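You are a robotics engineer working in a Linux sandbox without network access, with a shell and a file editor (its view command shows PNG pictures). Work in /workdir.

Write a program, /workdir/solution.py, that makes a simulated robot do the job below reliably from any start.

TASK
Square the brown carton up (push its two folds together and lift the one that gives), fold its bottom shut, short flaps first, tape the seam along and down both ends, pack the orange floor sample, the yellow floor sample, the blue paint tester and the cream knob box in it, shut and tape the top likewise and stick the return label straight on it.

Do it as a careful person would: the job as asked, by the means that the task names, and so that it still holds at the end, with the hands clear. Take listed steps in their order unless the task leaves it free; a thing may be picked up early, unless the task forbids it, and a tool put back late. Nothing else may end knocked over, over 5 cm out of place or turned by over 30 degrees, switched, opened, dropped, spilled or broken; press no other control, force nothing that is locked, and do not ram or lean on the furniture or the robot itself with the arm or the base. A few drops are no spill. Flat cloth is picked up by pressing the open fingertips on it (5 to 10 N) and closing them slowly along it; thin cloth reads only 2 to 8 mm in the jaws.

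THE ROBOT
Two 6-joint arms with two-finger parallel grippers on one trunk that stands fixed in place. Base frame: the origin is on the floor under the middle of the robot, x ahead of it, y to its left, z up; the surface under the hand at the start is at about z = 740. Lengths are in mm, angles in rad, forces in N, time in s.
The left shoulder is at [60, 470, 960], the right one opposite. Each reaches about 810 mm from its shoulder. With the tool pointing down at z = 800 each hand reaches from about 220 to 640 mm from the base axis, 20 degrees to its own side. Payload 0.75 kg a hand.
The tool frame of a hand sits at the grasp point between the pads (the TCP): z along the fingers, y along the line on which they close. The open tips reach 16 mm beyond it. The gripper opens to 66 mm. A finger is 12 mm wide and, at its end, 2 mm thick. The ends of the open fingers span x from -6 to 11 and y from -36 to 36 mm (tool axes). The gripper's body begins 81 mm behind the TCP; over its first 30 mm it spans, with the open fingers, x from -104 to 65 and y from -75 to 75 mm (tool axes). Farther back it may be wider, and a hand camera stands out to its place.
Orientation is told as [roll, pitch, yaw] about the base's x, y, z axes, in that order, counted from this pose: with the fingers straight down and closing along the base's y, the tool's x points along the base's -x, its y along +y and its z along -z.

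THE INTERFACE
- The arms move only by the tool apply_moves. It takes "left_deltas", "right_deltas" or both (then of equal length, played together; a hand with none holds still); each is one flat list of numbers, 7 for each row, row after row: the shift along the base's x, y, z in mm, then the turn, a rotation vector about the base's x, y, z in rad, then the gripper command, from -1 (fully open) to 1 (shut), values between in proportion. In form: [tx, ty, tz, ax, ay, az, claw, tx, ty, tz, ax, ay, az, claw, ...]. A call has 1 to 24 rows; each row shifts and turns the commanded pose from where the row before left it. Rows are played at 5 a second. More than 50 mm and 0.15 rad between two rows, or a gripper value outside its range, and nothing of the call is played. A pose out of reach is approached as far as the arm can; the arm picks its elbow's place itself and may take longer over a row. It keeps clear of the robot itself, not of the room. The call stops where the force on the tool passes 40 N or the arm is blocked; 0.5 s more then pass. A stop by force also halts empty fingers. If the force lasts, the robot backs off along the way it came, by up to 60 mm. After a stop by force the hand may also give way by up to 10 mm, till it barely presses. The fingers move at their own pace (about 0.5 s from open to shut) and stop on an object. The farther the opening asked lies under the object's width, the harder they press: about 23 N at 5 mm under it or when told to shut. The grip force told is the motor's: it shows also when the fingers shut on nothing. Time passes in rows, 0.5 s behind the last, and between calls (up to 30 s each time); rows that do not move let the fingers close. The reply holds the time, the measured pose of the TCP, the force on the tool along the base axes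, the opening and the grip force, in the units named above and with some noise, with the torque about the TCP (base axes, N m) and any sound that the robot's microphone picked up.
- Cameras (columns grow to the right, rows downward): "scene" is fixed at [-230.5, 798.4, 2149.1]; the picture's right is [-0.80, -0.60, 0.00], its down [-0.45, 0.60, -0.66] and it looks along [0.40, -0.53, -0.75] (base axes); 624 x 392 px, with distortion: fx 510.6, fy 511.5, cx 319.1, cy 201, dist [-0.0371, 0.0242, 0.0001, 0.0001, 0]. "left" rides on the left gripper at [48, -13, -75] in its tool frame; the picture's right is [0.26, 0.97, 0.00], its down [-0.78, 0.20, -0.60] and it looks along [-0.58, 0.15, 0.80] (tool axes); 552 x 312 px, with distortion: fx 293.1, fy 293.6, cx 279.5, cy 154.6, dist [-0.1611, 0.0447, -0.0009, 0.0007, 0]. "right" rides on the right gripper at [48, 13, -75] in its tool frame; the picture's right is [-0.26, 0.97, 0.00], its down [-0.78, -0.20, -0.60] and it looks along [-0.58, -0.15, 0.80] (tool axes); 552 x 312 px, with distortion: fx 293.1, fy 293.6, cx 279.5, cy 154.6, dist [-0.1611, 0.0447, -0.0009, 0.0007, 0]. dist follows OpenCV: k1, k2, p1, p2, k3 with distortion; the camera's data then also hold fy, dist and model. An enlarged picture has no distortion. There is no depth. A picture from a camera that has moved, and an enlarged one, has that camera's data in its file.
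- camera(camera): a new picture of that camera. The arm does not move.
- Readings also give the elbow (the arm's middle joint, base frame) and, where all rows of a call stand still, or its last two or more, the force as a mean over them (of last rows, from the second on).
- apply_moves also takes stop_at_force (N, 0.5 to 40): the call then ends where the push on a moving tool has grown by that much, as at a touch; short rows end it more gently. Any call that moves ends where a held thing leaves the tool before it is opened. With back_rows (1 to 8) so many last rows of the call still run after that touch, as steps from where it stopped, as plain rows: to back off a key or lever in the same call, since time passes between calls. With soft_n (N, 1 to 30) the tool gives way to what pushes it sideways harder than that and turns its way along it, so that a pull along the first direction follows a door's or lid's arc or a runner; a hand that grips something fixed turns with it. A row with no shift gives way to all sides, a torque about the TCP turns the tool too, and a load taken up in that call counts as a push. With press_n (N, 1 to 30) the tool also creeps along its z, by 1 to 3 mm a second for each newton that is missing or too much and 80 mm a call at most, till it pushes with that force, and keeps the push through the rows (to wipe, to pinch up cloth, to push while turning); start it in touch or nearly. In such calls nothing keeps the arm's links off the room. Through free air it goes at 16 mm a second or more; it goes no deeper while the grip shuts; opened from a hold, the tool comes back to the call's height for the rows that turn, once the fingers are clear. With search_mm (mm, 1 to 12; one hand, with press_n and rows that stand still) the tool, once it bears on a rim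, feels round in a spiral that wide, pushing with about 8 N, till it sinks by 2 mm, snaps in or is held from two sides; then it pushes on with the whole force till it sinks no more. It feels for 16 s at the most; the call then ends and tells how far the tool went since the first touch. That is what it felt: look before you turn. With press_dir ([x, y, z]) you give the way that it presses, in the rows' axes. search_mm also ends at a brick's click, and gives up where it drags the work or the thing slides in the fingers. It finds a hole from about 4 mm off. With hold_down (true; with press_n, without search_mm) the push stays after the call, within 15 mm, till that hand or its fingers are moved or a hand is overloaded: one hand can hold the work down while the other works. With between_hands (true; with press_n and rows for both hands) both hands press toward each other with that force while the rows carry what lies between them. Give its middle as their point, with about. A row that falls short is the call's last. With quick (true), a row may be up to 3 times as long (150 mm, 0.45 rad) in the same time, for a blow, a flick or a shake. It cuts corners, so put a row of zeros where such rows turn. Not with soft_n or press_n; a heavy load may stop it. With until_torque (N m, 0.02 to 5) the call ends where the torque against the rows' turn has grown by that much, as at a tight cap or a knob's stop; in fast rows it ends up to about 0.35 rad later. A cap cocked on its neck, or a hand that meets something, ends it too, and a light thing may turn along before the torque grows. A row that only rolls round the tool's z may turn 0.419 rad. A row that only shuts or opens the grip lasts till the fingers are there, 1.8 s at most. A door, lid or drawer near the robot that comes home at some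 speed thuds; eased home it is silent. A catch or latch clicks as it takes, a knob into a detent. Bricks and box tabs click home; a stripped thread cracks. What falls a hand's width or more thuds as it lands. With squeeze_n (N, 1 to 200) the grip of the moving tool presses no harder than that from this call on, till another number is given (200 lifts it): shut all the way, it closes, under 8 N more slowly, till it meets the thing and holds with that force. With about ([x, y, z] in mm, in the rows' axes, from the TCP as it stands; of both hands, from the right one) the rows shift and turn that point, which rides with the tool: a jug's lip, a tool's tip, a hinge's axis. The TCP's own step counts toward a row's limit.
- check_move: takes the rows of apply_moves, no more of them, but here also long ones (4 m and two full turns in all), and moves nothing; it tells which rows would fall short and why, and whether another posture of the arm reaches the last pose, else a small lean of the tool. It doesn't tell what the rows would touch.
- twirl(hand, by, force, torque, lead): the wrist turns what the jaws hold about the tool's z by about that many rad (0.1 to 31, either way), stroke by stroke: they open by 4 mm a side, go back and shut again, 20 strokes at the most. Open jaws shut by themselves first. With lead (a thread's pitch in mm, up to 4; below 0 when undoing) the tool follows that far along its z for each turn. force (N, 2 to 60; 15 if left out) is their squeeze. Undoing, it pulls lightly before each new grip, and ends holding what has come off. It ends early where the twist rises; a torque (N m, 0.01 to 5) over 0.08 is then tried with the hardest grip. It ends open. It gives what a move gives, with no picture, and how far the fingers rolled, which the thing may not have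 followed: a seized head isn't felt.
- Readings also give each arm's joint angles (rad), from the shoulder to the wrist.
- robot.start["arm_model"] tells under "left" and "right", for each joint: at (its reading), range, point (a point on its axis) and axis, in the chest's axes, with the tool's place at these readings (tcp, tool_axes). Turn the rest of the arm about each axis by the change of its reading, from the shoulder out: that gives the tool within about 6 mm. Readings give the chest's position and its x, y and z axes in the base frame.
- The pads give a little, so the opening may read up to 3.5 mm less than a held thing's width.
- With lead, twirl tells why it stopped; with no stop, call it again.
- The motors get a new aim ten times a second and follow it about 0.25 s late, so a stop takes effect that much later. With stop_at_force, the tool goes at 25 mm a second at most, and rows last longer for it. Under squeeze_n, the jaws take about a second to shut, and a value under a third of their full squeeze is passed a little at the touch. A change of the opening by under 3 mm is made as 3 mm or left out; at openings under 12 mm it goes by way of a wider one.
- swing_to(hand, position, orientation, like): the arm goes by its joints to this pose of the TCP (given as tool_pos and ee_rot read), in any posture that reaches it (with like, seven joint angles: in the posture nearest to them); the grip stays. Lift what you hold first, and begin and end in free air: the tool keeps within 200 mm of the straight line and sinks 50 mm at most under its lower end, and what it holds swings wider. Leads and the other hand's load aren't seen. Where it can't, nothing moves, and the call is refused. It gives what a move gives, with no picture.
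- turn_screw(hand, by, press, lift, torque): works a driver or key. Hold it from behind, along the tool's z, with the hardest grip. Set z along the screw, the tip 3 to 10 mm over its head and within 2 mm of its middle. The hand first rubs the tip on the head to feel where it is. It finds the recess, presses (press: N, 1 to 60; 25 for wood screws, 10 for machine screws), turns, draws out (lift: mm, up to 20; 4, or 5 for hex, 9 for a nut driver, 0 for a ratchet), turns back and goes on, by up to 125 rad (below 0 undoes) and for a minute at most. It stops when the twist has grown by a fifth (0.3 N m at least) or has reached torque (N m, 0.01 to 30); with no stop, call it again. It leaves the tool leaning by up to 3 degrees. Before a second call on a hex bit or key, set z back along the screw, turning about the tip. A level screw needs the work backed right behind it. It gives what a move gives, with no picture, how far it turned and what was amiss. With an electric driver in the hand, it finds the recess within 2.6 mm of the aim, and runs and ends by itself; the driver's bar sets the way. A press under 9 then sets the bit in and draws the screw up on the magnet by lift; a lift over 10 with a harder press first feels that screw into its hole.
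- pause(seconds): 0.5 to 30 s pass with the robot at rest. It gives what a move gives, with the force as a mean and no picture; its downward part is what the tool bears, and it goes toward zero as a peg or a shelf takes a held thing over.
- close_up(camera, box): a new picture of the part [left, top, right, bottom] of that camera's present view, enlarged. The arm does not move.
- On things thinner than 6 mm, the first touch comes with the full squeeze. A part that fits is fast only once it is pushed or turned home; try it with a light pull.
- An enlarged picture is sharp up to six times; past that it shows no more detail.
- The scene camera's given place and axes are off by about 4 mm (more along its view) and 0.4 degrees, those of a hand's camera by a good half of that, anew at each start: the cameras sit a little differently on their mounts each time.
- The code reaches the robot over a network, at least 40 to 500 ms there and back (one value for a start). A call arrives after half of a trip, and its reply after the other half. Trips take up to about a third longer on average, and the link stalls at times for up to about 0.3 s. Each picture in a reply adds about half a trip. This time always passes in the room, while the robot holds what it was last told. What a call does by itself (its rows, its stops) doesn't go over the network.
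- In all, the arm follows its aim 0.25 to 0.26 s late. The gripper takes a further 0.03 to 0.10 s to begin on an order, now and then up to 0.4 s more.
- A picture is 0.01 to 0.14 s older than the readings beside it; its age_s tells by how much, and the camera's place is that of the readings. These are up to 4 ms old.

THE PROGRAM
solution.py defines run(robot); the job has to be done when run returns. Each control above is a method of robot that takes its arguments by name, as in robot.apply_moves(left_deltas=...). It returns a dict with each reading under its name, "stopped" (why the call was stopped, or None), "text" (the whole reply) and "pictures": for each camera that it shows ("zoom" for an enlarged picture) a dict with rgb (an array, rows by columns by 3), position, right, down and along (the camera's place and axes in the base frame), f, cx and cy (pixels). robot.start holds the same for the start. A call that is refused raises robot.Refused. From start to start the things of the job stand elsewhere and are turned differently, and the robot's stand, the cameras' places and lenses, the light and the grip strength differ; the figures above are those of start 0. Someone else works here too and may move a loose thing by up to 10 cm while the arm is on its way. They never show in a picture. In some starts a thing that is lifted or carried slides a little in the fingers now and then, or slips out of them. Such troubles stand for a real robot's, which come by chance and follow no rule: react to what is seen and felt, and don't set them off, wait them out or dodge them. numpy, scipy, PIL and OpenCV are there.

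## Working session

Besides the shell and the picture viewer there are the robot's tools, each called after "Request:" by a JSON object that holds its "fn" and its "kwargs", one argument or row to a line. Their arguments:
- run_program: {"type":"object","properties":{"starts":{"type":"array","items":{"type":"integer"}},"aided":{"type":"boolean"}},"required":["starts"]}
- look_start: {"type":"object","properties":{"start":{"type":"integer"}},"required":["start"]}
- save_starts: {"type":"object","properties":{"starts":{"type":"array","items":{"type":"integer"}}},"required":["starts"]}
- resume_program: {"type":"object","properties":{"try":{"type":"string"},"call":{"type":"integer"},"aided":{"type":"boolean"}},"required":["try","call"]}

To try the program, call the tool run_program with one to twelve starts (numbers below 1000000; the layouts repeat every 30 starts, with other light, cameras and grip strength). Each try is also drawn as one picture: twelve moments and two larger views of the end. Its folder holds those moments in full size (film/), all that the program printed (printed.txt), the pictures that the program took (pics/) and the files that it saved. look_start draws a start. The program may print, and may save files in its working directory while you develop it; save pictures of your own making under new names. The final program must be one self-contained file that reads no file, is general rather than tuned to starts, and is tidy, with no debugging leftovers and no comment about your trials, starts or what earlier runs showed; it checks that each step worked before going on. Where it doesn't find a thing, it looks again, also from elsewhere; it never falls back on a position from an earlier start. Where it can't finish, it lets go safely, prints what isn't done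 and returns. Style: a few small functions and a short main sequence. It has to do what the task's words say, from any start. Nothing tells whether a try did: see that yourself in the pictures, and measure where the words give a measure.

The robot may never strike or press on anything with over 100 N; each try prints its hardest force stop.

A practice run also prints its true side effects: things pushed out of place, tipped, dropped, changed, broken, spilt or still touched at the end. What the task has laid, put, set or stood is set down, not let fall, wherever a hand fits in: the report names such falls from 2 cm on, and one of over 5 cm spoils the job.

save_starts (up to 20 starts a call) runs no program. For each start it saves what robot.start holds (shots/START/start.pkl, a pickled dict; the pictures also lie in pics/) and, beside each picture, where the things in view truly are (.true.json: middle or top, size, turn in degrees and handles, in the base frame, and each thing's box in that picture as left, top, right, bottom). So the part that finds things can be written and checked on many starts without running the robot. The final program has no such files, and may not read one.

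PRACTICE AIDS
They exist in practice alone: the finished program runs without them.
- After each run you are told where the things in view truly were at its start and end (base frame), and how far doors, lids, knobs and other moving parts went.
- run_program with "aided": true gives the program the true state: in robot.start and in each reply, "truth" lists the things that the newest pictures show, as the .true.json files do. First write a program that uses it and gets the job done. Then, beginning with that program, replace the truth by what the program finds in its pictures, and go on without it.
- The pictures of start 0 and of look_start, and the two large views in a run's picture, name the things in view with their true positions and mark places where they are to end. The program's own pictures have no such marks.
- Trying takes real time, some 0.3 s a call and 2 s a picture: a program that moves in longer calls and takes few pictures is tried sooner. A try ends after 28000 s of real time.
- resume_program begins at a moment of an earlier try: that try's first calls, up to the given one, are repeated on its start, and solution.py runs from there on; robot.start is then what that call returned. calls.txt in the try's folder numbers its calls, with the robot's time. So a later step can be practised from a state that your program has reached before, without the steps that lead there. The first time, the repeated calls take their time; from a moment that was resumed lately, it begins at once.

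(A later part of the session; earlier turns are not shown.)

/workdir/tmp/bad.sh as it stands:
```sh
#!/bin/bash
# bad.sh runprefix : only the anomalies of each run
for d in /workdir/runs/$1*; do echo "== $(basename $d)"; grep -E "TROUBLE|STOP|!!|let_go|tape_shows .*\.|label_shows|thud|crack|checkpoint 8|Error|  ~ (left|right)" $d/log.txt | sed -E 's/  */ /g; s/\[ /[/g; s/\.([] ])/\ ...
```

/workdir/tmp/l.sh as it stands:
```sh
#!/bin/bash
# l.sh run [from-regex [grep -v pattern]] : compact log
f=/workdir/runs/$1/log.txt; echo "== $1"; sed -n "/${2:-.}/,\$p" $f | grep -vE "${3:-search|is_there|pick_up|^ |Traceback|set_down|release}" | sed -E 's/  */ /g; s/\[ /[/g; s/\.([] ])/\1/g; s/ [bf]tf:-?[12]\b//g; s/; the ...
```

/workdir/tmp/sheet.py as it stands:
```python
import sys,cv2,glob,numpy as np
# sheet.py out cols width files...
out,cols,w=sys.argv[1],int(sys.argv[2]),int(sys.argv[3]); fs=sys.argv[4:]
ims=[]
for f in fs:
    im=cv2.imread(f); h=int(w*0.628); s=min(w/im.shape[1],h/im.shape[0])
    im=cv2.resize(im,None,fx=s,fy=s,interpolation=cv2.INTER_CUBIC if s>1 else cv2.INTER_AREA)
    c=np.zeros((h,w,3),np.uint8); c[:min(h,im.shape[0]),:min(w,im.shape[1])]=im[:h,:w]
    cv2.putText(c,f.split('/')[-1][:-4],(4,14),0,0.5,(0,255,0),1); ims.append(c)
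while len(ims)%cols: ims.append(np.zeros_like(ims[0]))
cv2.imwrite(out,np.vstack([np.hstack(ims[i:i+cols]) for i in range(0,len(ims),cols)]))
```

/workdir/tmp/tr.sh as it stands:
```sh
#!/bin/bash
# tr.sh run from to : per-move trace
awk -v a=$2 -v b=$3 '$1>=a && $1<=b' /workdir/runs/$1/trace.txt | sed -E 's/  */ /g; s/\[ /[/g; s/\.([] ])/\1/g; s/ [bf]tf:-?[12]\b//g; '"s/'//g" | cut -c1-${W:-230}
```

Request:
{"fn": "run_program", "kwargs": {
  "starts": [0,1,2,9,11,12,13,14,16,18],
  "aided": true
}}

```text
start 0: the program ran to its end; ended at 980 s after 410 calls; force stops 0; side effects: none; picture: runs/097_start0/film.png
truly, at the start (base frame, mm): brown carton middle [374.0, -108.0, 742.0], turned -79.0 degrees; orange floor sample middle [319.0, 172.0, 750.0], turned -78.0 degrees; brown carton inside top [330.0, -116.0, 823.0], turned -79.0 degrees; yellow floor sample middle [456.0, 93.0, 750.0], turned 50.0 degrees; blue paint tester middle [627.0, -150.0, 760.0], turned -89.0 degrees; cream knob box middle [635.0, 178.0, 759.0], turned 91.0 degrees; return label middle [678.0, -328.0, 815.0], turned -93.0 degrees; brown carton back wall middle [404.0, -265.0, 751.0], turned to 178.0 degrees (shut 90.0, open 0.0); brown carton back bottom flap middle [315.0, -282.0, 751.0], turned to 0.0 degrees (shut 90.0, open 0.0); brown carton front bottom flap middle [284.0, -125.0, 742.0], turned to 0.0 degrees (shut 90.0, open 0.0); brown carton back top flap middle [494.0, -247.0, 751.0], turned to 0.0 degrees (shut 90.0, open 0.0); brown carton left wall middle [368.0, -78.0, 748.0], turned to 2.0 degrees (shut 90.0, open 0.0); brown carton left bottom flap middle [282.0, -95.0, 748.0], turned to 0.0 degrees (shut 90.0, open 0.0); brown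 carton front top flap middle [464.0, -90.0, 742.0], turned to 0.0 degrees (shut 90.0, open 0.0); brown carton left top flap middle [454.0, -61.0, 748.0], turned to 0.0 degrees (shut 90.0, open 0.0); red tape gun middle [541.0, -489.0, 769.0], turned -7.0 degrees
truly, at the end (base frame, mm): brown carton middle [374.0, -108.0, 742.0], turned -79.0 degrees; orange floor sample middle [433.0, 368.0, 750.0], turned 0.0 degrees; brown carton inside top [330.0, -116.0, 823.0], turned -79.0 degrees; yellow floor sample middle [572.0, 368.0, 750.0], turned 0.0 degrees; blue paint tester middle [696.0, -81.0, 760.0], turned -88.0 degrees; cream knob box middle [331.0, 353.0, 759.0], turned 81.0 degrees; return label middle [678.0, -328.0, 815.0], turned -93.0 degrees; brown carton back bottom flap middle [315.0, -282.0, 751.0], turned to 0.0 degrees (shut 90.0, open 0.0); brown carton back wall middle [404.0, -265.0, 751.0], turned to 178.0 degrees (shut 90.0, open 0.0); brown carton back top flap middle [494.0, -247.0, 751.0], turned to 0.0 degrees (shut 90.0, open 0.0); red tape gun middle [541.0, -489.0, 769.0], turned -7.0 degrees; brown carton front bottom flap middle [284.0, -125.0, 742.0], turned to 0.0 degrees (shut 90.0, open 0.0); brown carton left bottom flap middle [282.0, -95.0, 748.0], turned to 0.0 degrees (shut 90.0, open 0.0)
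truly, parts that move: brown carton back wall turns from 90 (shut) to 0 (open) degrees: 178 at the start, 178 to 178 on the way, 178 at the end; brown carton back bottom flap turns from 90 (shut) to 0 (open) degrees: 0 at the start, 0 to 0 on the way, 0 at the end; brown carton front bottom flap turns from 90 (shut) to 0 (open) degrees: 0 at the start, 0 to 0 on the way, 0 at the end; brown carton back top flap turns from 90 (shut) to 0 (open) degrees: 0 at the start, 0 to 0 on the way, 0 at the end; brown carton left wall turns from 90 (shut) to 0 (open) degrees: 2 at the start, 2 to 2 on the way, 2 at the end; brown carton left bottom flap turns from 90 (shut) to 0 (open) degrees: 0 at the start, 0 to 0 on the way, 0 at the end; brown carton front top flap turns from 90 (shut) to 0 (open) degrees: 0 at the start, 0 to 0 on the way, 0 at the end; brown carton left top flap turns from 90 (shut) to 0 (open) degrees: 0 at the start, 0 to 0 on the way, 0 at the end
STOP in lay the goods ready the goods could not be laid ready

start 1: the program ran to its end; ended at 1650 s after 717 calls; force stops 0; side effects: none; picture: runs/097_start1/film.png
truly, at the start (base frame, mm): brown carton middle [428.0, -30.0, 742.0], turned -90.0 degrees; orange floor sample middle [305.0, 145.0, 750.0], turned 135.0 degrees; brown carton inside top [383.0, -30.0, 823.0], turned -90.0 degrees; yellow floor sample middle [416.0, 175.0, 750.0], turned -92.0 degrees; blue paint tester middle [616.0, -33.0, 760.0], turned -165.0 degrees; cream knob box middle [618.0, 197.0, 759.0], turned 0.0 degrees; return label middle [648.0, -300.0, 815.0], turned -90.0 degrees; brown carton left bottom flap middle [341.0, 0.0, 748.0], turned to 0.0 degrees (shut 90.0, open 0.0);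 brown carton left wall middle [428.0, 0.0, 748.0], turned to 2.0 degrees (shut 90.0, open 0.0); brown carton back bottom flap middle [337.0, -190.0, 751.0], turned to 0.0 degrees (shut 90.0, open 0.0); brown carton front bottom flap middle [337.0, -30.0, 742.0], turned to 0.0 degrees (shut 90.0, open 0.0); brown carton back wall middle [428.0, -190.0, 751.0], turned to 178.0 degrees (shut 90.0, open 0.0); brown carton left top flap middle [515.0, 0.0, 748.0], turned to 0.0 degrees (shut 90.0, open 0.0); brown carton back top flap middle [519.0, -190.0, 751.0], turned to 0.0 degrees (shut 90.0, open 0.0); brown carton front top flap middle [519.0, -30.0, 742.0], turned to 0.0 degrees (shut 90.0, open 0.0); red tape gun middle [452.0, -418.0, 769.0], turned 5.0 degrees
truly, at the end (base frame, mm): brown carton middle [470.0, 27.0, 792.0], turned -75.0 degrees; return label middle [355.0, -7.0, 845.0], turned 14.0 degrees; red tape gun middle [448.0, -414.0, 769.0], turned 15.0 degrees; brown carton left wall middle [361.0, 113.0, 792.0], turned to 89.4 degrees (shut 90.0, open 0.0); brown carton left top flap middle [372.0, 74.0, 837.0], turned to 93.0 degrees (shut 90.0, open 0.0); brown carton right top flap middle [409.0, -64.0, 836.0], turned to 94.4 degrees (shut 90.0, open 0.0); brown carton right wall middle [420.0, -103.0, 792.0], turned to 89.4 degrees (shut 90.0, open 0.0)
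truly, parts that move: brown carton left bottom flap turns from 90 (shut) to 0 (open) degrees: 0 at the start, -12.4 to 167.3 on the way, 89.7 at the end; brown carton left wall turns from 90 (shut) to 0 (open) degrees: 2 at the start, 2 to 135 on the way, 89.4 at the end; brown carton back bottom flap turns from 90 (shut) to 0 (open) degrees: 0 at the start, -79.2 to 90.7 on the way, 90 at the end; brown carton front bottom flap turns from 90 (shut) to 0 (open) degrees: 0 at the start, -0.1 to 90.7 on the way, 90 at the end; brown carton back wall turns from 90 (shut) to 0 (open) degrees: 178 at the start, 45 to 178 on the way, 90.6 at the end; brown carton left top flap turns from 90 (shut) to 0 (open) degrees: 0 at the start, -12.3 to 163.3 on the way, 93 at the end; brown carton back top flap turns from 90 (shut) to 0 (open) degrees: 0 at the start, -5 to 90.5 on the way, 90.5 at the end; brown carton front top flap turns from 90 (shut) to 0 (open) degrees: 0 at the start, -1.3 to 90.6 on the way, 90.4 at the end
done

start 2: the program ran to its end; ended at 1405 s after 676 calls; force stops 0; side effects: none; picture: runs/097_start2/film.png
truly, at the start (base frame, mm): brown carton middle [422.0, 14.0, 742.0], turned -82.0 degrees; orange floor sample middle [432.0, 315.0, 750.0], turned 76.0 degrees; brown carton inside top [377.0, 8.0, 823.0], turned -82.0 degrees; yellow floor sample middle [643.0, 111.0, 750.0], turned -83.0 degrees; blue paint tester middle [643.0, 297.0, 760.0], turned -45.0 degrees; cream knob box middle [557.0, 213.0, 759.0], turned -93.0 degrees; return label middle [659.0, -178.0, 815.0], turned -90.0 degrees; brown carton back bottom flap middle [353.0, -157.0, 751.0], turned to 0.0 degrees (shut 90.0, open 0.0); brown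 carton back wall middle [443.0, -144.0, 751.0], turned to 178.0 degrees (shut 90.0, open 0.0); brown carton front bottom flap middle [331.0, 2.0, 742.0], turned to 0.0 degrees (shut 90.0, open 0.0); brown carton left bottom flap middle [331.0, 32.0, 748.0], turned to 0.0 degrees (shut 90.0, open 0.0); brown carton left wall middle [417.0, 44.0, 748.0], turned to 2.0 degrees (shut 90.0, open 0.0); brown carton back top flap middle [534.0, -132.0, 751.0], turned to 0.0 degrees (shut 90.0, open 0.0); brown carton front top flap middle [512.0, 27.0, 742.0], turned to 0.0 degrees (shut 90.0, open 0.0); brown carton left top flap middle [504.0, 56.0, 748.0], turned to 0.0 degrees (shut 90.0, open 0.0); red tape gun middle [493.0, -359.0, 769.0], turned -1.0 degrees
truly, at the end (base frame, mm): brown carton middle [476.0, 29.0, 792.0], turned -73.0 degrees; return label middle [357.0, -3.0, 845.0], turned 18.0 degrees; red tape gun middle [495.0, -357.0, 769.0], turned -4.0 degrees; brown carton left wall middle [363.0, 114.0, 792.0], turned to 92.1 degrees (shut 90.0, open 0.0); brown carton left top flap middle [374.0, 75.0, 836.0], turned to 94.7 degrees (shut 90.0, open 0.0); brown carton right top flap middle [419.0, -60.0, 836.0], turned to 94.5 degrees (shut 90.0, open 0.0); brown carton right wall middle [429.0, -99.0, 792.0], turned to 92.1 degrees (shut 90.0, open 0.0)
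truly, parts that move: brown carton back bottom flap turns from 90 (shut) to 0 (open) degrees: 0 at the start, -82.5 to 90.5 on the way, 90 at the end; brown carton back wall turns from 90 (shut) to 0 (open) degrees: 178 at the start, 45 to 178 on the way, 87.9 at the end; brown carton front bottom flap turns from 90 (shut) to 0 (open) degrees: 0 at the start, -0.1 to 90.4 on the way, 90 at the end; brown carton left bottom flap turns from 90 (shut) to 0 (open) degrees: 0 at the start, -13.5 to 167.1 on the way, 89.7 at the end; brown carton left wall turns from 90 (shut) to 0 (open) degrees: 2 at the start, 2 to 135 on the way, 92.1 at the end; brown carton back top flap turns from 90 (shut) to 0 (open) degrees: 0 at the start, -4.3 to 90.5 on the way, 90.4 at the end; brown carton front top flap turns from 90 (shut) to 0 (open) degrees: 0 at the start, -2.6 to 90.4 on the way, 90.3 at the end; brown carton left top flap turns from 90 (shut) to 0 (open) degrees: 0 at the start, -12.9 to 167.1 on the way, 94.7 at the end
done

start 9: the program ran to its end; ended at 1525 s after 685 calls; force stops 0; side effects: none; picture: runs/097_start9/film.png
truly, at the start (base frame, mm): brown carton middle [407.0, 27.0, 742.0], turned -94.0 degrees; orange floor sample middle [570.0, 204.0, 750.0], turned -65.0 degrees; brown carton inside top [362.0, 30.0, 823.0], turned -94.0 degrees; yellow floor sample middle [320.0, 301.0, 750.0], turned -70.0 degrees; blue paint tester middle [453.0, 229.0, 760.0], turned -92.0 degrees; cream knob box middle [475.0, 313.0, 759.0], turned -174.0 degrees; return label middle [642.0, -227.0, 815.0], turned -79.0 degrees; brown carton back bottom flap middle [305.0, -126.0, 751.0], turned to 0.0 degrees (shut 90.0, open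 0.0); brown carton back wall middle [396.0, -132.0, 751.0], turned to 178.0 degrees (shut 90.0, open 0.0); brown carton front bottom flap middle [316.0, 33.0, 742.0], turned to 0.0 degrees (shut 90.0, open 0.0); brown carton left bottom flap middle [322.0, 63.0, 748.0], turned to 0.0 degrees (shut 90.0, open 0.0); brown carton back top flap middle [487.0, -138.0, 751.0], turned to 0.0 degrees (shut 90.0, open 0.0); brown carton left wall middle [409.0, 57.0, 748.0], turned to 2.0 degrees (shut 90.0, open 0.0); brown carton front top flap middle [498.0, 21.0, 742.0], turned to 0.0 degrees (shut 90.0, open 0.0); brown carton left top flap middle [496.0, 52.0, 748.0], turned to 0.0 degrees (shut 90.0, open 0.0); red tape gun middle [426.0, -347.0, 769.0], turned -1.0 degrees
truly, at the end (base frame, mm): brown carton middle [475.0, 30.0, 792.0], turned -74.0 degrees; return label middle [364.0, -4.0, 845.0], turned 12.0 degrees; red tape gun middle [419.0, -349.0, 769.0], turned -1.0 degrees; brown carton left wall middle [365.0, 115.0, 792.0], turned to 90.5 degrees (shut 90.0, open 0.0); brown carton left top flap middle [376.0, 76.0, 836.0], turned to 94.8 degrees (shut 90.0, open 0.0); brown carton right top flap middle [417.0, -61.0, 836.0], turned to 93.7 degrees (shut 90.0, open 0.0); brown carton right wall middle [428.0, -100.0, 792.0], turned to 90.5 degrees (shut 90.0, open 0.0)
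truly, parts that move: brown carton back bottom flap turns from 90 (shut) to 0 (open) degrees: 0 at the start, -83.6 to 90.7 on the way, 90 at the end; brown carton back wall turns from 90 (shut) to 0 (open) degrees: 178 at the start, 45 to 178 on the way, 89.5 at the end; brown carton front bottom flap turns from 90 (shut) to 0 (open) degrees: 0 at the start, 0 to 90.6 on the way, 90 at the end; brown carton left bottom flap turns from 90 (shut) to 0 (open) degrees: 0 at the start, -14.4 to 167.2 on the way, 89.7 at the end; brown carton back top flap turns from 90 (shut) to 0 (open) degrees: 0 at the start, -4 to 90.6 on the way, 90.5 at the end; brown carton left wall turns from 90 (shut) to 0 (open) degrees: 2 at the start, 2 to 135 on the way, 90.5 at the end; brown carton front top flap turns from 90 (shut) to 0 (open) degrees: 0 at the start, -0.3 to 90.6 on the way, 90.5 at the end; brown carton left top flap turns from 90 (shut) to 0 (open) degrees: 0 at the start, -12.9 to 166.9 on the way, 94.8 at the end
done

start 11: the program ran to its end; ended at 1689 s after 766 calls; force stops 0; side effects: none; picture: runs/097_start11/film.png
truly, at the start (base frame, mm): brown carton middle [417.0, -47.0, 742.0], turned -94.0 degrees; orange floor sample middle [530.0, 137.0, 750.0], turned -98.0 degrees; brown carton inside top [373.0, -44.0, 823.0], turned -94.0 degrees; yellow floor sample middle [417.0, 195.0, 750.0], turned 90.0 degrees; blue paint tester middle [596.0, -84.0, 760.0], turned -59.0 degrees; cream knob box middle [602.0, -221.0, 759.0], turned -149.0 degrees; return label middle [665.0, -362.0, 815.0], turned -100.0 degrees; brown carton left bottom flap middle [332.0, -11.0, 748.0], turned to 0.0 degrees (shut 90.0, open 0.0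); brown carton left wall middle [420.0, -17.0, 748.0], turned to 2.0 degrees (shut 90.0, open 0.0); brown carton front bottom flap middle [326.0, -40.0, 742.0], turned to 0.0 degrees (shut 90.0, open 0.0); brown carton left top flap middle [507.0, -23.0, 748.0], turned to 0.0 degrees (shut 90.0, open 0.0); brown carton front top flap middle [509.0, -53.0, 742.0], turned to 0.0 degrees (shut 90.0, open 0.0); red tape gun middle [436.0, -507.0, 769.0], turned 6.0 degrees; brown carton back bottom flap middle [315.0, -200.0, 751.0], turned to 0.0 degrees (shut 90.0, open 0.0); brown carton back wall middle [406.0, -206.0, 751.0], turned to 178.0 degrees (shut 90.0, open 0.0); brown carton right bottom flap middle [317.0, -230.0, 745.0], turned to -0.0 degrees (shut 90.0, open 0.0)
truly, at the end (base frame, mm): brown carton middle [473.0, 22.0, 792.0], turned -75.0 degrees; return label middle [358.0, -11.0, 845.0], turned 15.0 degrees; red tape gun middle [431.0, -513.0, 769.0], turned 5.0 degrees; brown carton left wall middle [365.0, 109.0, 792.0], turned to 90.3 degrees (shut 90.0, open 0.0); brown carton left top flap middle [376.0, 70.0, 836.0], turned to 94.9 degrees (shut 90.0, open 0.0); brown carton right top flap middle [413.0, -67.0, 837.0], turned to 93.4 degrees (shut 90.0, open 0.0); brown carton right wall middle [423.0, -107.0, 792.0], turned to 90.3 degrees (shut 90.0, open 0.0)
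truly, parts that move: brown carton left bottom flap turns from 90 (shut) to 0 (open) degrees: 0 at the start, -13.9 to 167.2 on the way, 89.7 at the end; brown carton left wall turns from 90 (shut) to 0 (open) degrees: 2 at the start, 2 to 135 on the way, 90.3 at the end; brown carton front bottom flap turns from 90 (shut) to 0 (open) degrees: 0 at the start, -0.1 to 90.6 on the way, 90 at the end; brown carton left top flap turns from 90 (shut) to 0 (open) degrees: 0 at the start, -12.2 to 167.1 on the way, 94.9 at the end; brown carton front top flap turns from 90 (shut) to 0 (open) degrees: 0 at the start, -1.1 to 90.6 on the way, 90.4 at the end; brown carton back bottom flap turns from 90 (shut) to 0 (open) degrees: 0 at the start, -81.5 to 90.7 on the way, 90 at the end; brown carton back wall turns from 90 (shut) to 0 (open) degrees: 178 at the start, 45 to 178 on the way, 89.7 at the end; brown carton right bottom flap turns from 90 (shut) to 0 (open) degrees: -0 at the start, -8.3 to 166.6 on the way, 89.7 at the end
done

start 12: the program ran to its end; ended at 1558 s after 682 calls; force stops 0; side effects: none; picture: runs/097_start12/film.png
truly, at the start (base frame, mm): brown carton middle [371.0, 54.0, 742.0], turned -67.0 degrees; orange floor sample middle [326.0, 259.0, 750.0], turned -98.0 degrees; brown carton inside top [330.0, 37.0, 823.0], turned -67.0 degrees; yellow floor sample middle [455.0, 279.0, 750.0], turned -180.0 degrees; blue paint tester middle [452.0, 381.0, 760.0], turned 48.0 degrees; cream knob box middle [591.0, 57.0, 759.0], turned -119.0 degrees; return label middle [648.0, -198.0, 815.0], turned -83.0 degrees; brown carton back bottom flap middle [348.0, -128.0, 751.0], turned to 0.0 degrees (shut 90.0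, open 0.0); brown carton back wall middle [433.0, -93.0, 751.0], turned to 178.0 degrees (shut 90.0, open 0.0); brown carton front bottom flap middle [287.0, 19.0, 742.0], turned to 0.0 degrees (shut 90.0, open 0.0); brown carton left bottom flap middle [279.0, 49.0, 748.0], turned to 0.0 degrees (shut 90.0, open 0.0); brown carton back top flap middle [517.0, -58.0, 751.0], turned to 0.0 degrees (shut 90.0, open 0.0); brown carton left wall middle [360.0, 82.0, 748.0], turned to 2.0 degrees (shut 90.0, open 0.0); brown carton left top flap middle [441.0, 116.0, 748.0], turned to 0.0 degrees (shut 90.0, open 0.0); brown carton front top flap middle [456.0, 89.0, 742.0], turned to 0.0 degrees (shut 90.0, open 0.0); red tape gun middle [424.0, -347.0, 769.0], turned -13.0 degrees
truly, at the end (base frame, mm): brown carton middle [478.0, 31.0, 792.0], turned -73.0 degrees; return label middle [363.0, -4.0, 845.0], turned 16.0 degrees; red tape gun middle [418.0, -347.0, 769.0], turned -13.0 degrees; brown carton left wall middle [368.0, 112.0, 792.0], turned to 88.4 degrees (shut 90.0, open 0.0); brown carton left top flap middle [381.0, 73.0, 836.0], turned to 93.9 degrees (shut 90.0, open 0.0); brown carton right top flap middle [420.0, -64.0, 837.0], turned to 93.1 degrees (shut 90.0, open 0.0); brown carton right wall middle [433.0, -102.0, 792.0], turned to 88.4 degrees (shut 90.0, open 0.0)
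truly, parts that move: brown carton back bottom flap turns from 90 (shut) to 0 (open) degrees: 0 at the start, -79.4 to 90.5 on the way, 90 at the end; brown carton back wall turns from 90 (shut) to 0 (open) degrees: 178 at the start, 45 to 178 on the way, 91.6 at the end; brown carton front bottom flap turns from 90 (shut) to 0 (open) degrees: 0 at the start, -0.1 to 90.5 on the way, 90 at the end; brown carton left bottom flap turns from 90 (shut) to 0 (open) degrees: 0 at the start, -13.4 to 167.2 on the way, 89.7 at the end; brown carton back top flap turns from 90 (shut) to 0 (open) degrees: 0 at the start, -5.4 to 90.4 on the way, 90.4 at the end; brown carton left wall turns from 90 (shut) to 0 (open) degrees: 2 at the start, 2 to 135 on the way, 88.4 at the end; brown carton left top flap turns from 90 (shut) to 0 (open) degrees: 0 at the start, -12.9 to 165.9 on the way, 93.9 at the end; brown carton front top flap turns from 90 (shut) to 0 (open) degrees: 0 at the start, -0.1 to 90.5 on the way, 90.3 at the end
done

start 13: the program ran to its end; ended at 1601 s after 681 calls; force stops 0; side effects: none; picture: runs/097_start13/film.png
truly, at the start (base frame, mm): brown carton middle [428.0, 20.0, 742.0], turned -90.0 degrees; orange floor sample middle [639.0, 151.0, 750.0], turned -146.0 degrees; brown carton inside top [383.0, 20.0, 823.0], turned -90.0 degrees; yellow floor sample middle [430.0, 284.0, 750.0], turned 90.0 degrees; blue paint tester middle [337.0, 178.0, 760.0], turned 120.0 degrees; cream knob box middle [613.0, 246.0, 759.0], turned -172.0 degrees; return label middle [648.0, -250.0, 815.0], turned -90.0 degrees; brown carton back bottom flap middle [337.0, -140.0, 751.0], turned to 0.0 degrees (shut 90.0, open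 0.0); brown carton back wall middle [428.0, -140.0, 751.0], turned to 178.0 degrees (shut 90.0, open 0.0); brown carton front bottom flap middle [337.0, 20.0, 742.0], turned to 0.0 degrees (shut 90.0, open 0.0); brown carton left bottom flap middle [341.0, 50.0, 748.0], turned to 0.0 degrees (shut 90.0, open 0.0); brown carton left wall middle [428.0, 50.0, 748.0], turned to 2.0 degrees (shut 90.0, open 0.0); brown carton back top flap middle [519.0, -140.0, 751.0], turned to 0.0 degrees (shut 90.0, open 0.0); brown carton front top flap middle [519.0, 20.0, 742.0], turned to 0.0 degrees (shut 90.0, open 0.0); brown carton left top flap middle [515.0, 50.0, 748.0], turned to 0.0 degrees (shut 90.0, open 0.0); red tape gun middle [452.0, -368.0, 769.0], turned 5.0 degrees
truly, at the end (base frame, mm): brown carton middle [481.0, 31.0, 792.0], turned -72.0 degrees; return label middle [368.0, -11.0, 845.0], turned 18.0 degrees; red tape gun middle [454.0, -366.0, 769.0], turned 5.0 degrees; brown carton left wall middle [368.0, 110.0, 792.0], turned to 89.0 degrees (shut 90.0, open 0.0); brown carton left top flap middle [382.0, 72.0, 837.0], turned to 93.4 degrees (shut 90.0, open 0.0); brown carton right top flap middle [425.0, -64.0, 836.0], turned to 94.6 degrees (shut 90.0, open 0.0); brown carton right wall middle [438.0, -102.0, 792.0], turned to 89.0 degrees (shut 90.0, open 0.0)
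truly, parts that move: brown carton back bottom flap turns from 90 (shut) to 0 (open) degrees: 0 at the start, -77 to 90.7 on the way, 90 at the end; brown carton back wall turns from 90 (shut) to 0 (open) degrees: 178 at the start, 45 to 178 on the way, 91 at the end; brown carton front bottom flap turns from 90 (shut) to 0 (open) degrees: 0 at the start, -0.1 to 90.7 on the way, 90 at the end; brown carton left bottom flap turns from 90 (shut) to 0 (open) degrees: 0 at the start, -13.7 to 167 on the way, 89.7 at the end; brown carton left wall turns from 90 (shut) to 0 (open) degrees: 2 at the start, 2 to 135 on the way, 89 at the end; brown carton back top flap turns from 90 (shut) to 0 (open) degrees: 0 at the start, -3.8 to 90.5 on the way, 90.4 at the end; brown carton front top flap turns from 90 (shut) to 0 (open) degrees: 0 at the start, -1.3 to 90.6 on the way, 90.4 at the end; brown carton left top flap turns from 90 (shut) to 0 (open) degrees: 0 at the start, -13 to 164.2 on the way, 93.4 at the end
done

start 14: the program ran to its end; ended at 1669 s after 653 calls; force stops 0; side effects: none; picture: runs/097_start14/film.png
truly, at the start (base frame, mm): brown carton middle [478.0, 70.0, 742.0], turned -90.0 degrees; orange floor sample middle [380.0, 326.0, 750.0], turned -67.0 degrees; brown carton inside top [433.0, 70.0, 823.0], turned -90.0 degrees; yellow floor sample middle [466.0, 275.0, 750.0], turned -92.0 degrees; blue paint tester middle [548.0, 285.0, 760.0], turned -141.0 degrees; cream knob box middle [728.0, 265.0, 759.0], turned -72.0 degrees; return label middle [698.0, -200.0, 815.0], turned -90.0 degrees; brown carton left bottom flap middle [391.0, 100.0, 748.0], turned to 0.0 degrees (shut 90.0, open 0.0); brown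 carton left wall middle [478.0, 100.0, 748.0], turned to 2.0 degrees (shut 90.0, open 0.0); brown carton front bottom flap middle [387.0, 70.0, 742.0], turned to 0.0 degrees (shut 90.0, open 0.0); brown carton back bottom flap middle [387.0, -90.0, 751.0], turned to 0.0 degrees (shut 90.0, open 0.0); brown carton right bottom flap middle [391.0, -120.0, 745.0], turned to -0.0 degrees (shut 90.0, open 0.0); brown carton left top flap middle [565.0, 100.0, 748.0], turned to 0.0 degrees (shut 90.0, open 0.0); brown carton front top flap middle [569.0, 70.0, 742.0], turned to 0.0 degrees (shut 90.0, open 0.0); brown carton back wall middle [478.0, -90.0, 751.0], turned to 178.0 degrees (shut 90.0, open 0.0); brown carton right wall middle [478.0, -120.0, 745.0], turned to 2.0 degrees (shut 90.0, open 0.0)
truly, at the end (base frame, mm): brown carton middle [478.0, 31.0, 792.0], turned -73.0 degrees; return label middle [358.0, -1.0, 845.0], turned 16.0 degrees; red tape gun middle [496.0, -321.0, 769.0], turned 4.0 degrees; brown carton left wall middle [366.0, 117.0, 792.0], turned to 91.8 degrees (shut 90.0, open 0.0); brown carton left top flap middle [377.0, 77.0, 836.0], turned to 94.0 degrees (shut 90.0, open 0.0); brown carton right top flap middle [421.0, -58.0, 835.0], turned to 95.3 degrees (shut 90.0, open 0.0); brown carton right wall middle [431.0, -98.0, 792.0], turned to 91.8 degrees (shut 90.0, open 0.0)
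truly, parts that move: brown carton left bottom flap turns from 90 (shut) to 0 (open) degrees: 0 at the start, -12.4 to 167 on the way, 89.7 at the end; brown carton left wall turns from 90 (shut) to 0 (open) degrees: 2 at the start, 2 to 135 on the way, 91.8 at the end; brown carton front bottom flap turns from 90 (shut) to 0 (open) degrees: 0 at the start, -0.1 to 90.5 on the way, 90 at the end; brown carton back bottom flap turns from 90 (shut) to 0 (open) degrees: 0 at the start, -81 to 90.5 on the way, 90 at the end; brown carton right bottom flap turns from 90 (shut) to 0 (open) degrees: -0 at the start, -7.2 to 167.2 on the way, 89.7 at the end; brown carton left top flap turns from 90 (shut) to 0 (open) degrees: 0 at the start, -12.8 to 165.4 on the way, 94 at the end; brown carton front top flap turns from 90 (shut) to 0 (open) degrees: 0 at the start, -1.5 to 90.5 on the way, 90.3 at the end; brown carton back wall turns from 90 (shut) to 0 (open) degrees: 178 at the start, 45 to 178 on the way, 88.2 at the end
done

start 16: the program ran to its end; ended at 1589 s after 707 calls; force stops 0; side effects: none; picture: runs/097_start16/film.png
truly, at the start (base frame, mm): brown carton middle [439.0, 22.0, 742.0], turned -82.0 degrees; orange floor sample middle [312.0, 311.0, 750.0], turned -156.0 degrees; brown carton inside top [395.0, 15.0, 823.0], turned -82.0 degrees; yellow floor sample middle [501.0, 233.0, 750.0], turned 20.0 degrees; blue paint tester middle [474.0, 364.0, 760.0], turned 98.0 degrees; cream knob box middle [643.0, 165.0, 759.0], turned 102.0 degrees; return label middle [700.0, -206.0, 815.0], turned -99.0 degrees; brown carton back bottom flap middle [371.0, -150.0, 751.0], turned to 0.0 degrees (shut 90.0, open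 0.0); brown carton front bottom flap middle [349.0, 9.0, 742.0], turned to 0.0 degrees (shut 90.0, open 0.0); brown carton left bottom flap middle [348.0, 39.0, 748.0], turned to 0.0 degrees (shut 90.0, open 0.0); brown carton back wall middle [462.0, -137.0, 751.0], turned to 178.0 degrees (shut 90.0, open 0.0); brown carton left wall middle [435.0, 51.0, 748.0], turned to 2.0 degrees (shut 90.0, open 0.0); brown carton left top flap middle [522.0, 64.0, 748.0], turned to 0.0 degrees (shut 90.0, open 0.0); brown carton back top flap middle [552.0, -124.0, 751.0], turned to 0.0 degrees (shut 90.0, open 0.0); brown carton front top flap middle [530.0, 34.0, 742.0], turned to 0.0 degrees (shut 90.0, open 0.0); red tape gun middle [438.0, -338.0, 769.0], turned 17.0 degrees
truly, at the end (base frame, mm): brown carton middle [475.0, 30.0, 792.0], turned -73.0 degrees; return label middle [360.0, -5.0, 845.0], turned 17.0 degrees; red tape gun middle [428.0, -341.0, 769.0], turned 28.0 degrees; brown carton left wall middle [365.0, 115.0, 792.0], turned to 90.8 degrees (shut 90.0, open 0.0); brown carton left top flap middle [376.0, 76.0, 836.0], turned to 94.6 degrees (shut 90.0, open 0.0); brown carton right top flap middle [417.0, -60.0, 836.0], turned to 94.5 degrees (shut 90.0, open 0.0); brown carton right wall middle [428.0, -99.0, 792.0], turned to 90.8 degrees (shut 90.0, open 0.0)
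truly, parts that move: brown carton back bottom flap turns from 90 (shut) to 0 (open) degrees: 0 at the start, -79.5 to 90.6 on the way, 90 at the end; brown carton front bottom flap turns from 90 (shut) to 0 (open) degrees: 0 at the start, -0.1 to 90.6 on the way, 90 at the end; brown carton left bottom flap turns from 90 (shut) to 0 (open) degrees: 0 at the start, -13.7 to 167.5 on the way, 89.7 at the end; brown carton back wall turns from 90 (shut) to 0 (open) degrees: 178 at the start, 45 to 178 on the way, 89.2 at the end; brown carton left wall turns from 90 (shut) to 0 (open) degrees: 2 at the start, 2 to 135 on the way, 90.8 at the end; brown carton left top flap turns from 90 (shut) to 0 (open) degrees: 0 at the start, -12.4 to 167.3 on the way, 94.6 at the end; brown carton back top flap turns from 90 (shut) to 0 (open) degrees: 0 at the start, -5 to 90.5 on the way, 90.4 at the end; brown carton front top flap turns from 90 (shut) to 0 (open) degrees: 0 at the start, -0.5 to 90.5 on the way, 90.4 at the end
done

start 18: the program ran to its end; ended at 1961 s after 851 calls; force stops 0; side effects: none; picture: runs/097_start18/film.png
truly, at the start (base frame, mm): brown carton middle [428.0, -94.0, 742.0], turned -88.0 degrees; orange floor sample middle [355.0, 105.0, 750.0], turned -15.0 degrees; brown carton inside top [383.0, -95.0, 823.0], turned -88.0 degrees; yellow floor sample middle [450.0, 299.0, 750.0], turned -152.0 degrees; blue paint tester middle [480.0, 107.0, 760.0], turned -158.0 degrees; cream knob box middle [639.0, -169.0, 759.0], turned -148.0 degrees; return label middle [652.0, -380.0, 815.0], turned -89.0 degrees; brown carton back bottom flap middle [341.0, -256.0, 751.0], turned to 0.0 degrees (shut 90.0,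 open 0.0); brown carton front bottom flap middle [337.0, -96.0, 742.0], turned to 0.0 degrees (shut 90.0, open 0.0); brown carton left bottom flap middle [340.0, -66.0, 748.0], turned to 0.0 degrees (shut 90.0, open 0.0); brown carton right bottom flap middle [346.0, -286.0, 745.0], turned to -0.0 degrees (shut 90.0, open 0.0); brown carton back wall middle [433.0, -254.0, 751.0], turned to 178.0 degrees (shut 90.0, open 0.0); brown carton left wall middle [427.0, -64.0, 748.0], turned to 2.0 degrees (shut 90.0, open 0.0); brown carton right wall middle [433.0, -284.0, 745.0], turned to 2.0 degrees (shut 90.0, open 0.0); brown carton left top flap middle [515.0, -61.0, 748.0], turned to 0.0 degrees (shut 90.0, open 0.0); brown carton back top flap middle [524.0, -251.0, 751.0], turned to 0.0 degrees (shut 90.0, open 0.0)
truly, at the end (base frame, mm): brown carton middle [480.0, 34.0, 792.0], turned -73.0 degrees; return label middle [366.0, -4.0, 845.0], turned 16.0 degrees; red tape gun middle [496.0, -498.0, 769.0], turned 9.0 degrees; brown carton left wall middle [368.0, 116.0, 792.0], turned to 90.2 degrees (shut 90.0, open 0.0); brown carton left top flap middle [380.0, 77.0, 836.0], turned to 94.6 degrees (shut 90.0, open 0.0); brown carton right top flap middle [423.0, -58.0, 837.0], turned to 93.3 degrees (shut 90.0, open 0.0); brown carton right wall middle [435.0, -97.0, 792.0], turned to 90.2 degrees (shut 90.0, open 0.0)
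truly, parts that move: brown carton back bottom flap turns from 90 (shut) to 0 (open) degrees: 0 at the start, -83 to 90.6 on the way, 90 at the end; brown carton front bottom flap turns from 90 (shut) to 0 (open) degrees: 0 at the start, -0.1 to 90.6 on the way, 90 at the end; brown carton left bottom flap turns from 90 (shut) to 0 (open) degrees: 0 at the start, -13.3 to 166.9 on the way, 89.7 at the end; brown carton right bottom flap turns from 90 (shut) to 0 (open) degrees: -0 at the start, -7.9 to 164.7 on the way, 89.7 at the end; brown carton back wall turns from 90 (shut) to 0 (open) degrees: 178 at the start, 45 to 178 on the way, 89.8 at the end; brown carton left wall turns from 90 (shut) to 0 (open) degrees: 2 at the start, 2 to 135 on the way, 90.2 at the end; brown carton right wall turns from 90 (shut) to 0 (open) degrees: 2 at the start, 2 to 135 on the way, 90.2 at the end; brown carton left top flap turns from 90 (shut) to 0 (open) degrees: 0 at the start, -13 to 166.5 on the way, 94.6 at the end
done
```

```bash
cd /workdir; N=12 W=170 tmp/bad.sh 097
```

```text
== 097_start0
131/323 pick_up TROUBLE the paint tester is not in the fingers
141/348 let_go
149/367 draw_near TROUBLE the paint tester cannot be reached
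157/384 let_go
165/405 draw_near TROUBLE the paint tester cannot be reached
173/422 let_go
181/443 draw_near TROUBLE the paint tester cannot be reached
189/459 let_go
197/481 draw_near TROUBLE the paint tester cannot be reached
205/498 let_go
213/519 draw_near TROUBLE the paint tester cannot be reached
221/536 let_go
== 097_start1
517/1189 == checkpoint 8 after pack it o[54 -6 17]/0/0 y[2 -3 17]/-1/0 k[-53 2 25]/-1/3 p[15 1 48]/14/0
711/1632 label_shows True fit 0.90 [-36 -2 89] 
== 097_start11
562/1241 == checkpoint 8 after pack it o[53 -1 17]/-1/0 y[2 2 17]/-1/0 k[-55 4 25]/-1/3 p[12 3 48]/-60/0
759/1669 label_shows True fit 0.88 [-36 -4 90] 
== 097_start12
160/372 ~ left hand OOR: row 3 (row 3: the arm would meet the robots body; short by 3.0 mm and 0.0 rad) [lift_wall:1037]
161/373 ~ left hand OOR: row 2 (row 2: the arm would meet the robots body; short by 3.0 mm and 0.0 rad) [lift_wall:1037]
482/1104 == checkpoint 8 after pack it o[54 -5 17]/-1/0 y[2 2 17]/-2/0 k[-53 3 25]/-4/3 p[15 4 48]/47/0
675/1538 label_shows True fit 0.92 [-36 0 90] 
== 097_start13
489/1156 == checkpoint 8 after pack it o[54 -3 17]/-1/0 y[3 -1 17]/-1/0 k[-52 2 25]/-3/3 p[13 2 48]/-63/0
674/1580 label_shows True fit 0.92 [-36 -4 89] 
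== 097_start14
462/1185 == checkpoint 8 after pack it o[55 4 17]/0/0 y[4 1 17]/0/0 k[-50 2 26]/-1/0 p[15 7 48]/36/0
646/1647 label_shows True fit 0.87 [-41 1 90] 
== 097_start16
496/1129 == checkpoint 8 after pack it o[55 1 17]/0/0 y[4 3 17]/-1/0 k[-52 5 25]/-2/3 p[13 -0 48]/-82/0
701/1571 label_shows True fit 0.92 [-38 -3 91] 
== 097_start18
98/240 !! stopped in row 7 (left hand): the held thing left the tool [travel:718]
98/240 set_down TROUBLE a move was stopped (stopped in row 7 (left hand): the held thing left the tool; the commanded pose is now the measured one)
105/256 let_go
536/1229 == checkpoint 8 after pack it o[54 5 17]/0/0 y[4 1 17]/0/0 k[-54 3 26]/-3/0 p[16 0 48]/23/0
627/1414 !! stopped in row 7 (right hand): the arm was blocked [roll:1526]
649/1474 let_go
664/1515 tape_shows ................
845/1943 label_shows True fit 0.96 [-37 -1 88] 
== 097_start2
486/1009 == checkpoint 8 after pack it o[54 1 17]/-1/0 y[5 3 17]/-1/0 k[-55 9 26]/-3/0 p[15 4 48]/-45/0
670/1389 label_shows True fit 0.97 [-40 2 90] 
== 097_start9
157/369 ~ left hand OOR: row 4 (row 4: the arm would meet the robots body; short by 4.0 mm and 0.0 rad) [lift_wall:1037]
491/1090 == checkpoint 8 after pack it o[54 -2 17]/0/0 y[3 2 17]/0/0 k[-53 3 25]/-2/3 p[15 2 48]/82/0
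678/1505 label_shows True fit 0.91 [-32 -2 86] 
```

```bash
cd /workdir; W=170 tmp/l.sh 097_start0 "checkpoint 1" "XXX" | head -40; W=150 tmp/l.sh 097_start18 "checkpoint 9" "search|is_there|pick_up|Traceback|set_down|release|put_gun" | head -60
```

```text
== 097_start0
56/180 == checkpoint 1 after find the things 
58/184 is_there knob box fit 0.97 [635 181 92] miss [-0 3 1]
60/188 is_there knob box fit 0.93 [636 181 92] miss [1 3 1]
69/202 pick_up knob box l err[1 2 -1] w46 r err[4 -2 9] w66
75/215 release [2 1 1]
76/217 set_down [330 355 90]
79/224 is_there orange sample fit 0.81 [318 173 -77] miss [-1 1 1]
81/229 is_there orange sample fit 0.54 [318 173 -77] miss [-1 1 1]
83/232 is_there orange sample fit 0.86 [319 173 -77] miss [0 1 1]
85/235 is_there orange sample fit 0.54 [319 173 -77] miss [0 1 1]
92/246 pick_up orange sample l err[-1 1 -5] w50 r err[4 -2 10] w66
98/260 release [2 -2 2]
99/262 set_down [430 370 0]
101/265 is_there yellow sample fit 0.97 [456 96 50] miss [0 3 0]
103/270 is_there yellow sample fit 0.42 [456 96 50] miss [0 3 0]
105/276 is_there yellow sample fit 0.97 [456 95 51] miss [0 2 1]
107/282 is_there yellow sample fit 0.45 [456 95 51] miss [0 2 1]
115/294 pick_up yellow sample l err[-0 -1 -8] w48 r err[4 -2 11] w66
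121/306 release [2 1 -0]
122/308 set_down [570 370 0]
124/312 is_there paint tester fit 0.93 [621 -151 2] miss [-6 -1 0]
126/315 is_there paint tester fit 0.78 [623 -147 2] miss [-4 3 0]
131/323 pick_up TROUBLE the paint tester is not in the fingers
141/348 let_go
143/352 search paint tester [693 -82 0] miss [-3 -1 0]
149/367 is_there paint tester fit 0.87 [694 -81 0] miss [-2 0 0]
149/367 draw_near TROUBLE the paint tester cannot be reached
157/384 let_go
159/389 search paint tester [693 -80 0] miss [-3 1 0]
165/405 is_there paint tester fit 0.84 [693 -82 0] miss [-3 -1 0]
165/405 draw_near TROUBLE the paint tester cannot be reached
173/422 let_go
175/427 search paint tester [693 -81 0] miss [-3 0 0]
181/443 is_there paint tester fit 0.86 [692 -82 0] miss [-4 -1 0]
181/443 draw_near TROUBLE the paint tester cannot be reached
189/459 let_go
191/465 search paint tester [694 -80 0] miss [-2 1 0]
197/481 is_there paint tester fit 0.87 [694 -81 0] miss [-2 -0 0]
197/481 draw_near TROUBLE the paint tester cannot be reached
== 097_start18
549/1263 == checkpoint 9 after fold the short top flaps o[55 6 17]/0/0 y[5 3 17]/0/0 k[-54 5 26]/-4/0 p[16 2 48]/22/0
570/1313 fold_long_flaps l err[-5 2 -2] w65 r err[-4 3 -1] w28 | [454 -25 792] -50.0/90 bbf:90 btf:90 fbf:90 ftf:90 lbf:90 ltf:95 lw:90 rbf:90 rtf:93
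574/1321 watch_carton fit 0.83 [388 -79 40 90 90 96 90 97] | [454 -25 792] -50.0/90 bbf:90 btf:90 fbf:90 ftf:90 lbf:90 ltf:95 lw:90 rbf:90 rtf:93
592/1354 measure_gun droop 20 grip 32.7 21.6 true 21
597/1366 measure_gun droop 20 grip 32.9 21.6 true 20
605/1377 measure_gun droop 27 grip 31.8 21.6 true 27
613/1388 measure_gun droop 38 grip 32.1 21.6 true 39
617/1398 roll [-125 -23] read [5 -149 -16] [-1 -16 13] w24.3
618/1399 roll [-125 -4] read [-1 -146 -16] [4 -17 1] w24.6
619/1401 roll [-160 -10] read [-9 -151 -24] [1 -4 -3] w23.5
623/1404 measure_gun droop 34 grip 33.1 21.6 true 36
627/1414 !! stopped in row 7 (right hand): the arm was blocked ['roll:1526', 'play:655']
629/1421 roll [-185 50] read [3 -184 44] [4 -2 -5] w21.6
633/1431 ~ heard: snap ['draw_off:1603', 'play:655']
649/1474 let_go
653/1483 watch_carton fit 0.80 [387 -79 40 90 90 96 90 97] | [453 -24 792] -50.0/90 bbf:90 btf:54 fbf:90 ftf:54 lbf:90 ltf:94 lw:90 rbf:90 rtf:93
664/1515 tape_shows ................
668/1526 watch_carton fit 0.95 [387 -80 40 90 55 96 54 97] | [453 -24 792] -50.0/90 bbf:90 btf:54 fbf:90 ftf:54 lbf:90 ltf:94 lw:90 rbf:90 rtf:93
688/1574 fold_long_flaps l err[-3 0 -3] w65 r err[7 -8 -3] w28 | [454 -23 792] -50.0/90 bbf:90 btf:90 fbf:90 ftf:90 lbf:90 ltf:94 lw:90 rbf:90 rtf:94
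692/1582 watch_carton fit 0.83 [388 -77 40 90 90 96 90 97] | [454 -23 792] -50.0/90 bbf:90 btf:90 fbf:90 ftf:90 lbf:90 ltf:94 lw:90 rbf:90 rtf:94
709/1614 measure_gun droop 21 grip 32.8 21.6 true 20
714/1625 measure_gun droop 20 grip 33.2 21.6 true 20
722/1636 measure_gun droop 30 grip 32.6 21.6 true 31
730/1646 measure_gun droop 33 grip 32.3 21.6 true 34
733/1655 roll [-125 -23] read [-4 -127 -31] [3 -10 -8] w21.6 rip
734/1656 roll [-125 -6] read [-4 -126 -19] [1 -6 -10] w21.9
735/1658 roll [-125 11] read [-3 -125 -1] [1 -8 -9] w21.9 rip
736/1662 roll [-124 28] read [-0 -120 26] [6 -4 -6] w21.9 rip
737/1666 roll [-102 30] read [-2 -93 26] [6 -3 -5] w21.9
738/1668 roll [-102 19] read [-4 -100 17] [6 -3 5] w21.6
739/1674 roll [15 19] read [-2 13 16] [-2 -2 5] w21.6 rip, rip, rip
742/1684 roll [85 19] read [-3 82 16] [-3 -3 4] w21.6 rip, rip
745/1690 roll [106 19] read [-3 101 16] [-4 -5 4] w21.6 rip
746/1693 roll [124 19] read [-11 126 0] [-5 -5 -5] w21.6
747/1698 roll [141 3] read [1 138 1] [-6 -10 -2] w21.6
748/1699 roll [141 -2] read [3 138 -3] [-0 -0 -3] w21.6
749/1700 roll [133 -2] read [2 126 -12] [7 13 -8] w21.6
750/1702 roll [129 -2] read [1 125 -12] [8 16 -7] w21.6 rip
751/1704 roll [126 -25] read [2 124 -26] [0 6 -1] w21.6 rip
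752/1705 roll [123 -31] read [1 123 -37] [3 10 -3] w21.9 rip
753/1705 end_tape l err[2 3 1] w0 r err[-0 1 -8] w22 | [455 -23 792] -51.0/90 bbf:90 btf:90 fbf:90 ftf:91 lbf:90 ltf:95 lw:90 rbf:90 rtf:95
755/1713 ~ heard: snap ['draw_off:1599', 'play:655']
755/1713 roll [185 50] read [-1 179 38] [6 6 -5] w21.9 snap
773/1769 watch_carton fit 0.90 [389 -78 39 90 90 96 90 97] | [455 -24 792] -51.0/90 bbf:90 btf:90 fbf:90 ftf:91 lbf:90 ltf:95 lw:90 rbf:90 rtf:95
784/1801 tape_shows ################
785/1803 == checkpoint 10 after shut and tape the top 
795/1826 slide l err[1 -2 0] w0 r err[0 0 -8] w0 | [479 34 792] -73.0/90 bbf:90 btf:90 fbf:90 ftf:90 lbf:90 ltf:95 lw:90 rbf:90 rtf:95
799/1835 watch_carton fit 0.87 [398 8 17 90 90 96 90 97] | [479 34 792] -73.0/90 bbf:90 btf:90 fbf:90 ftf:90 lbf:90 ltf:95 lw:90 rbf:90 rtf:95
841/1931 stick_label l err[1 0 3] w48 r err[3 0 4] w14 | [480 34 792] -73.0/90 bbf:90 btf:90 fbf:90 ftf:90 lbf:90 ltf:95 lw:90 rbf:90 rtf:93
845/1943 label_shows True fit 0.96 [-37 -1 88] {'name': 'return label', 'centre': [366.0, -4.0, 845.0], 'size': [76.0, 114.0, 0.0], 'yaw': 16.0, 'tilt
846/1946 == checkpoint 11 after label it 
851/1961 == checkpoint 12 after clear the hands 
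```

```bash
cd /workdir; tmp/tr.sh 097_start18 606 628 | cut -d'|' -f1; ls runs/097_start18/pics | grep png | sed -n '/^6[5-9]/p' | tr '\n' ' '; grep -n -E "camera|close_up" runs/097_start18/calls.txt | awk '$1+0>585 && $1+0<635' | tr '\n' ';'
```

```text
606 [start_tape:1544, hang_gun:1489] r err[-2 1 6] w21.6 F[-7 -2 -6] q[18 13 76 13 62 -26] 
607 [hang_gun:1491, grip:684] r err[1 -2 3] w21.9 F[-2 -1 -3] q[17 14 76 13 62 -26] 
608 [hang_gun:1491, grip:684] r err[2 -3 2] w21.9 F[-3 -1 -2] q[17 14 76 13 62 -26] 
609 [hang_gun:1491, grip:684] r err[2 -3 1] w21.6 F[1 -1 -2] q[17 14 76 12 62 -26] 
610 [hang_gun:1484, travel:718] r err[1 -1 -5] w21.6 F[8 3 -3] q[14 5 99 42 32 -53] 
614 [start_tape:1545, settle:677] r err[-1 -6 12] w24.8 F[-4 -2 0] q[-3 34 93 82 63 -65] 
615 [start_tape:1545, settle:677] r err[6 -5 9] w24.3 F[-2 -2 6] q[-3 36 90 81 65 -64] 
616 [start_tape:1545, settle:677] r err[6 -6 8] w24.0 F[7 -4 11] q[-3 37 90 81 65 -64] 
617 [start_tape:1547, roll:1526] r err[11 -20 10] w24.3 F[9 -13 13] q[-3 35 93 83 63 -66] 
618 [start_tape:1549, roll:1526] r err[8 -16 -6] w24.6 F[14 -10 1] q[-3 34 93 81 63 -66] 
619 [start_tape:1552, roll:1526] r err[-6 3 -19] w23.5 F[4 -2 -3] q[-2 33 91 74 62 -60] 
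620 [hang_gun:1484, travel:718] r err[-13 18 -27] w21.6 F[9 2 -4] q[18 6 100 34 33 -43] 
624 [start_tape:1545, settle:677] r err[5 -18 8] w21.9 F[-3 -3 -2] q[-4 34 95 86 61 -72] 
625 [start_tape:1545, settle:677] r err[6 -14 6] w23.0 F[-1 -5 1] q[-4 36 94 86 63 -70] 
626 [start_tape:1545, settle:677] r err[7 -12 6] w23.2 F[6 -8 7] q[-4 36 93 86 63 -68] 
627 [start_tape:1547, roll:1526] r err[0 0 0] w24.3 F[0 0 -1] q[-3 34 96 88 61 -70] 
652_zoom.png 653_left.png 654_right.png 661_zoom.png 662_left.png 663_right.png 669_zoom.png 670_left.png 671_right.png 679_zoom.png 680_left.png 681_right.png 590:590 1354.4 s close_up;591:591 1354.9 s camera;592:592 1355.5 s camera;595:595 1366.6 s close_up;596:596 1367.2 s camera;597:597 1367.7 s camera;603:603 1377.0 s close_up;604:604 1377.5 s camera;605:605 1378.0 s camera;611:611 1387.9 s close_up;612:612 1388.4 s camera;613:613 1388.9 s camera;621:621 1404.9 s close_up;622:622 1405.4 s camera;623:623 1406.0 s camera;
```

```bash
cd /workdir; P=runs/097_start18/pics; python3 tmp/sheet.py tmp/a.png 3 480 $P/661_zoom.png $P/669_zoom.png $P/679_zoom.png $P/663_right.png $P/671_right.png $P/681_right.png; tmp/tr.sh 097_start18 731 733 | cut -d'|' -f1
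```

```text
731 [start_tape:1545, settle:677] r err[-5 -2 9] w21.6 F[-6 0 -2] q[-2 33 99 90 60 -72] 
732 [start_tape:1545, settle:677] r err[0 0 0] w21.6 F[-6 2 -2] q[-2 35 97 89 62 -71] 
733 [start_tape:1547, roll:1526] r err[-1 -3 -8] w21.6 F[9 -6 -8] q[-1 34 100 90 60 -74] 
```

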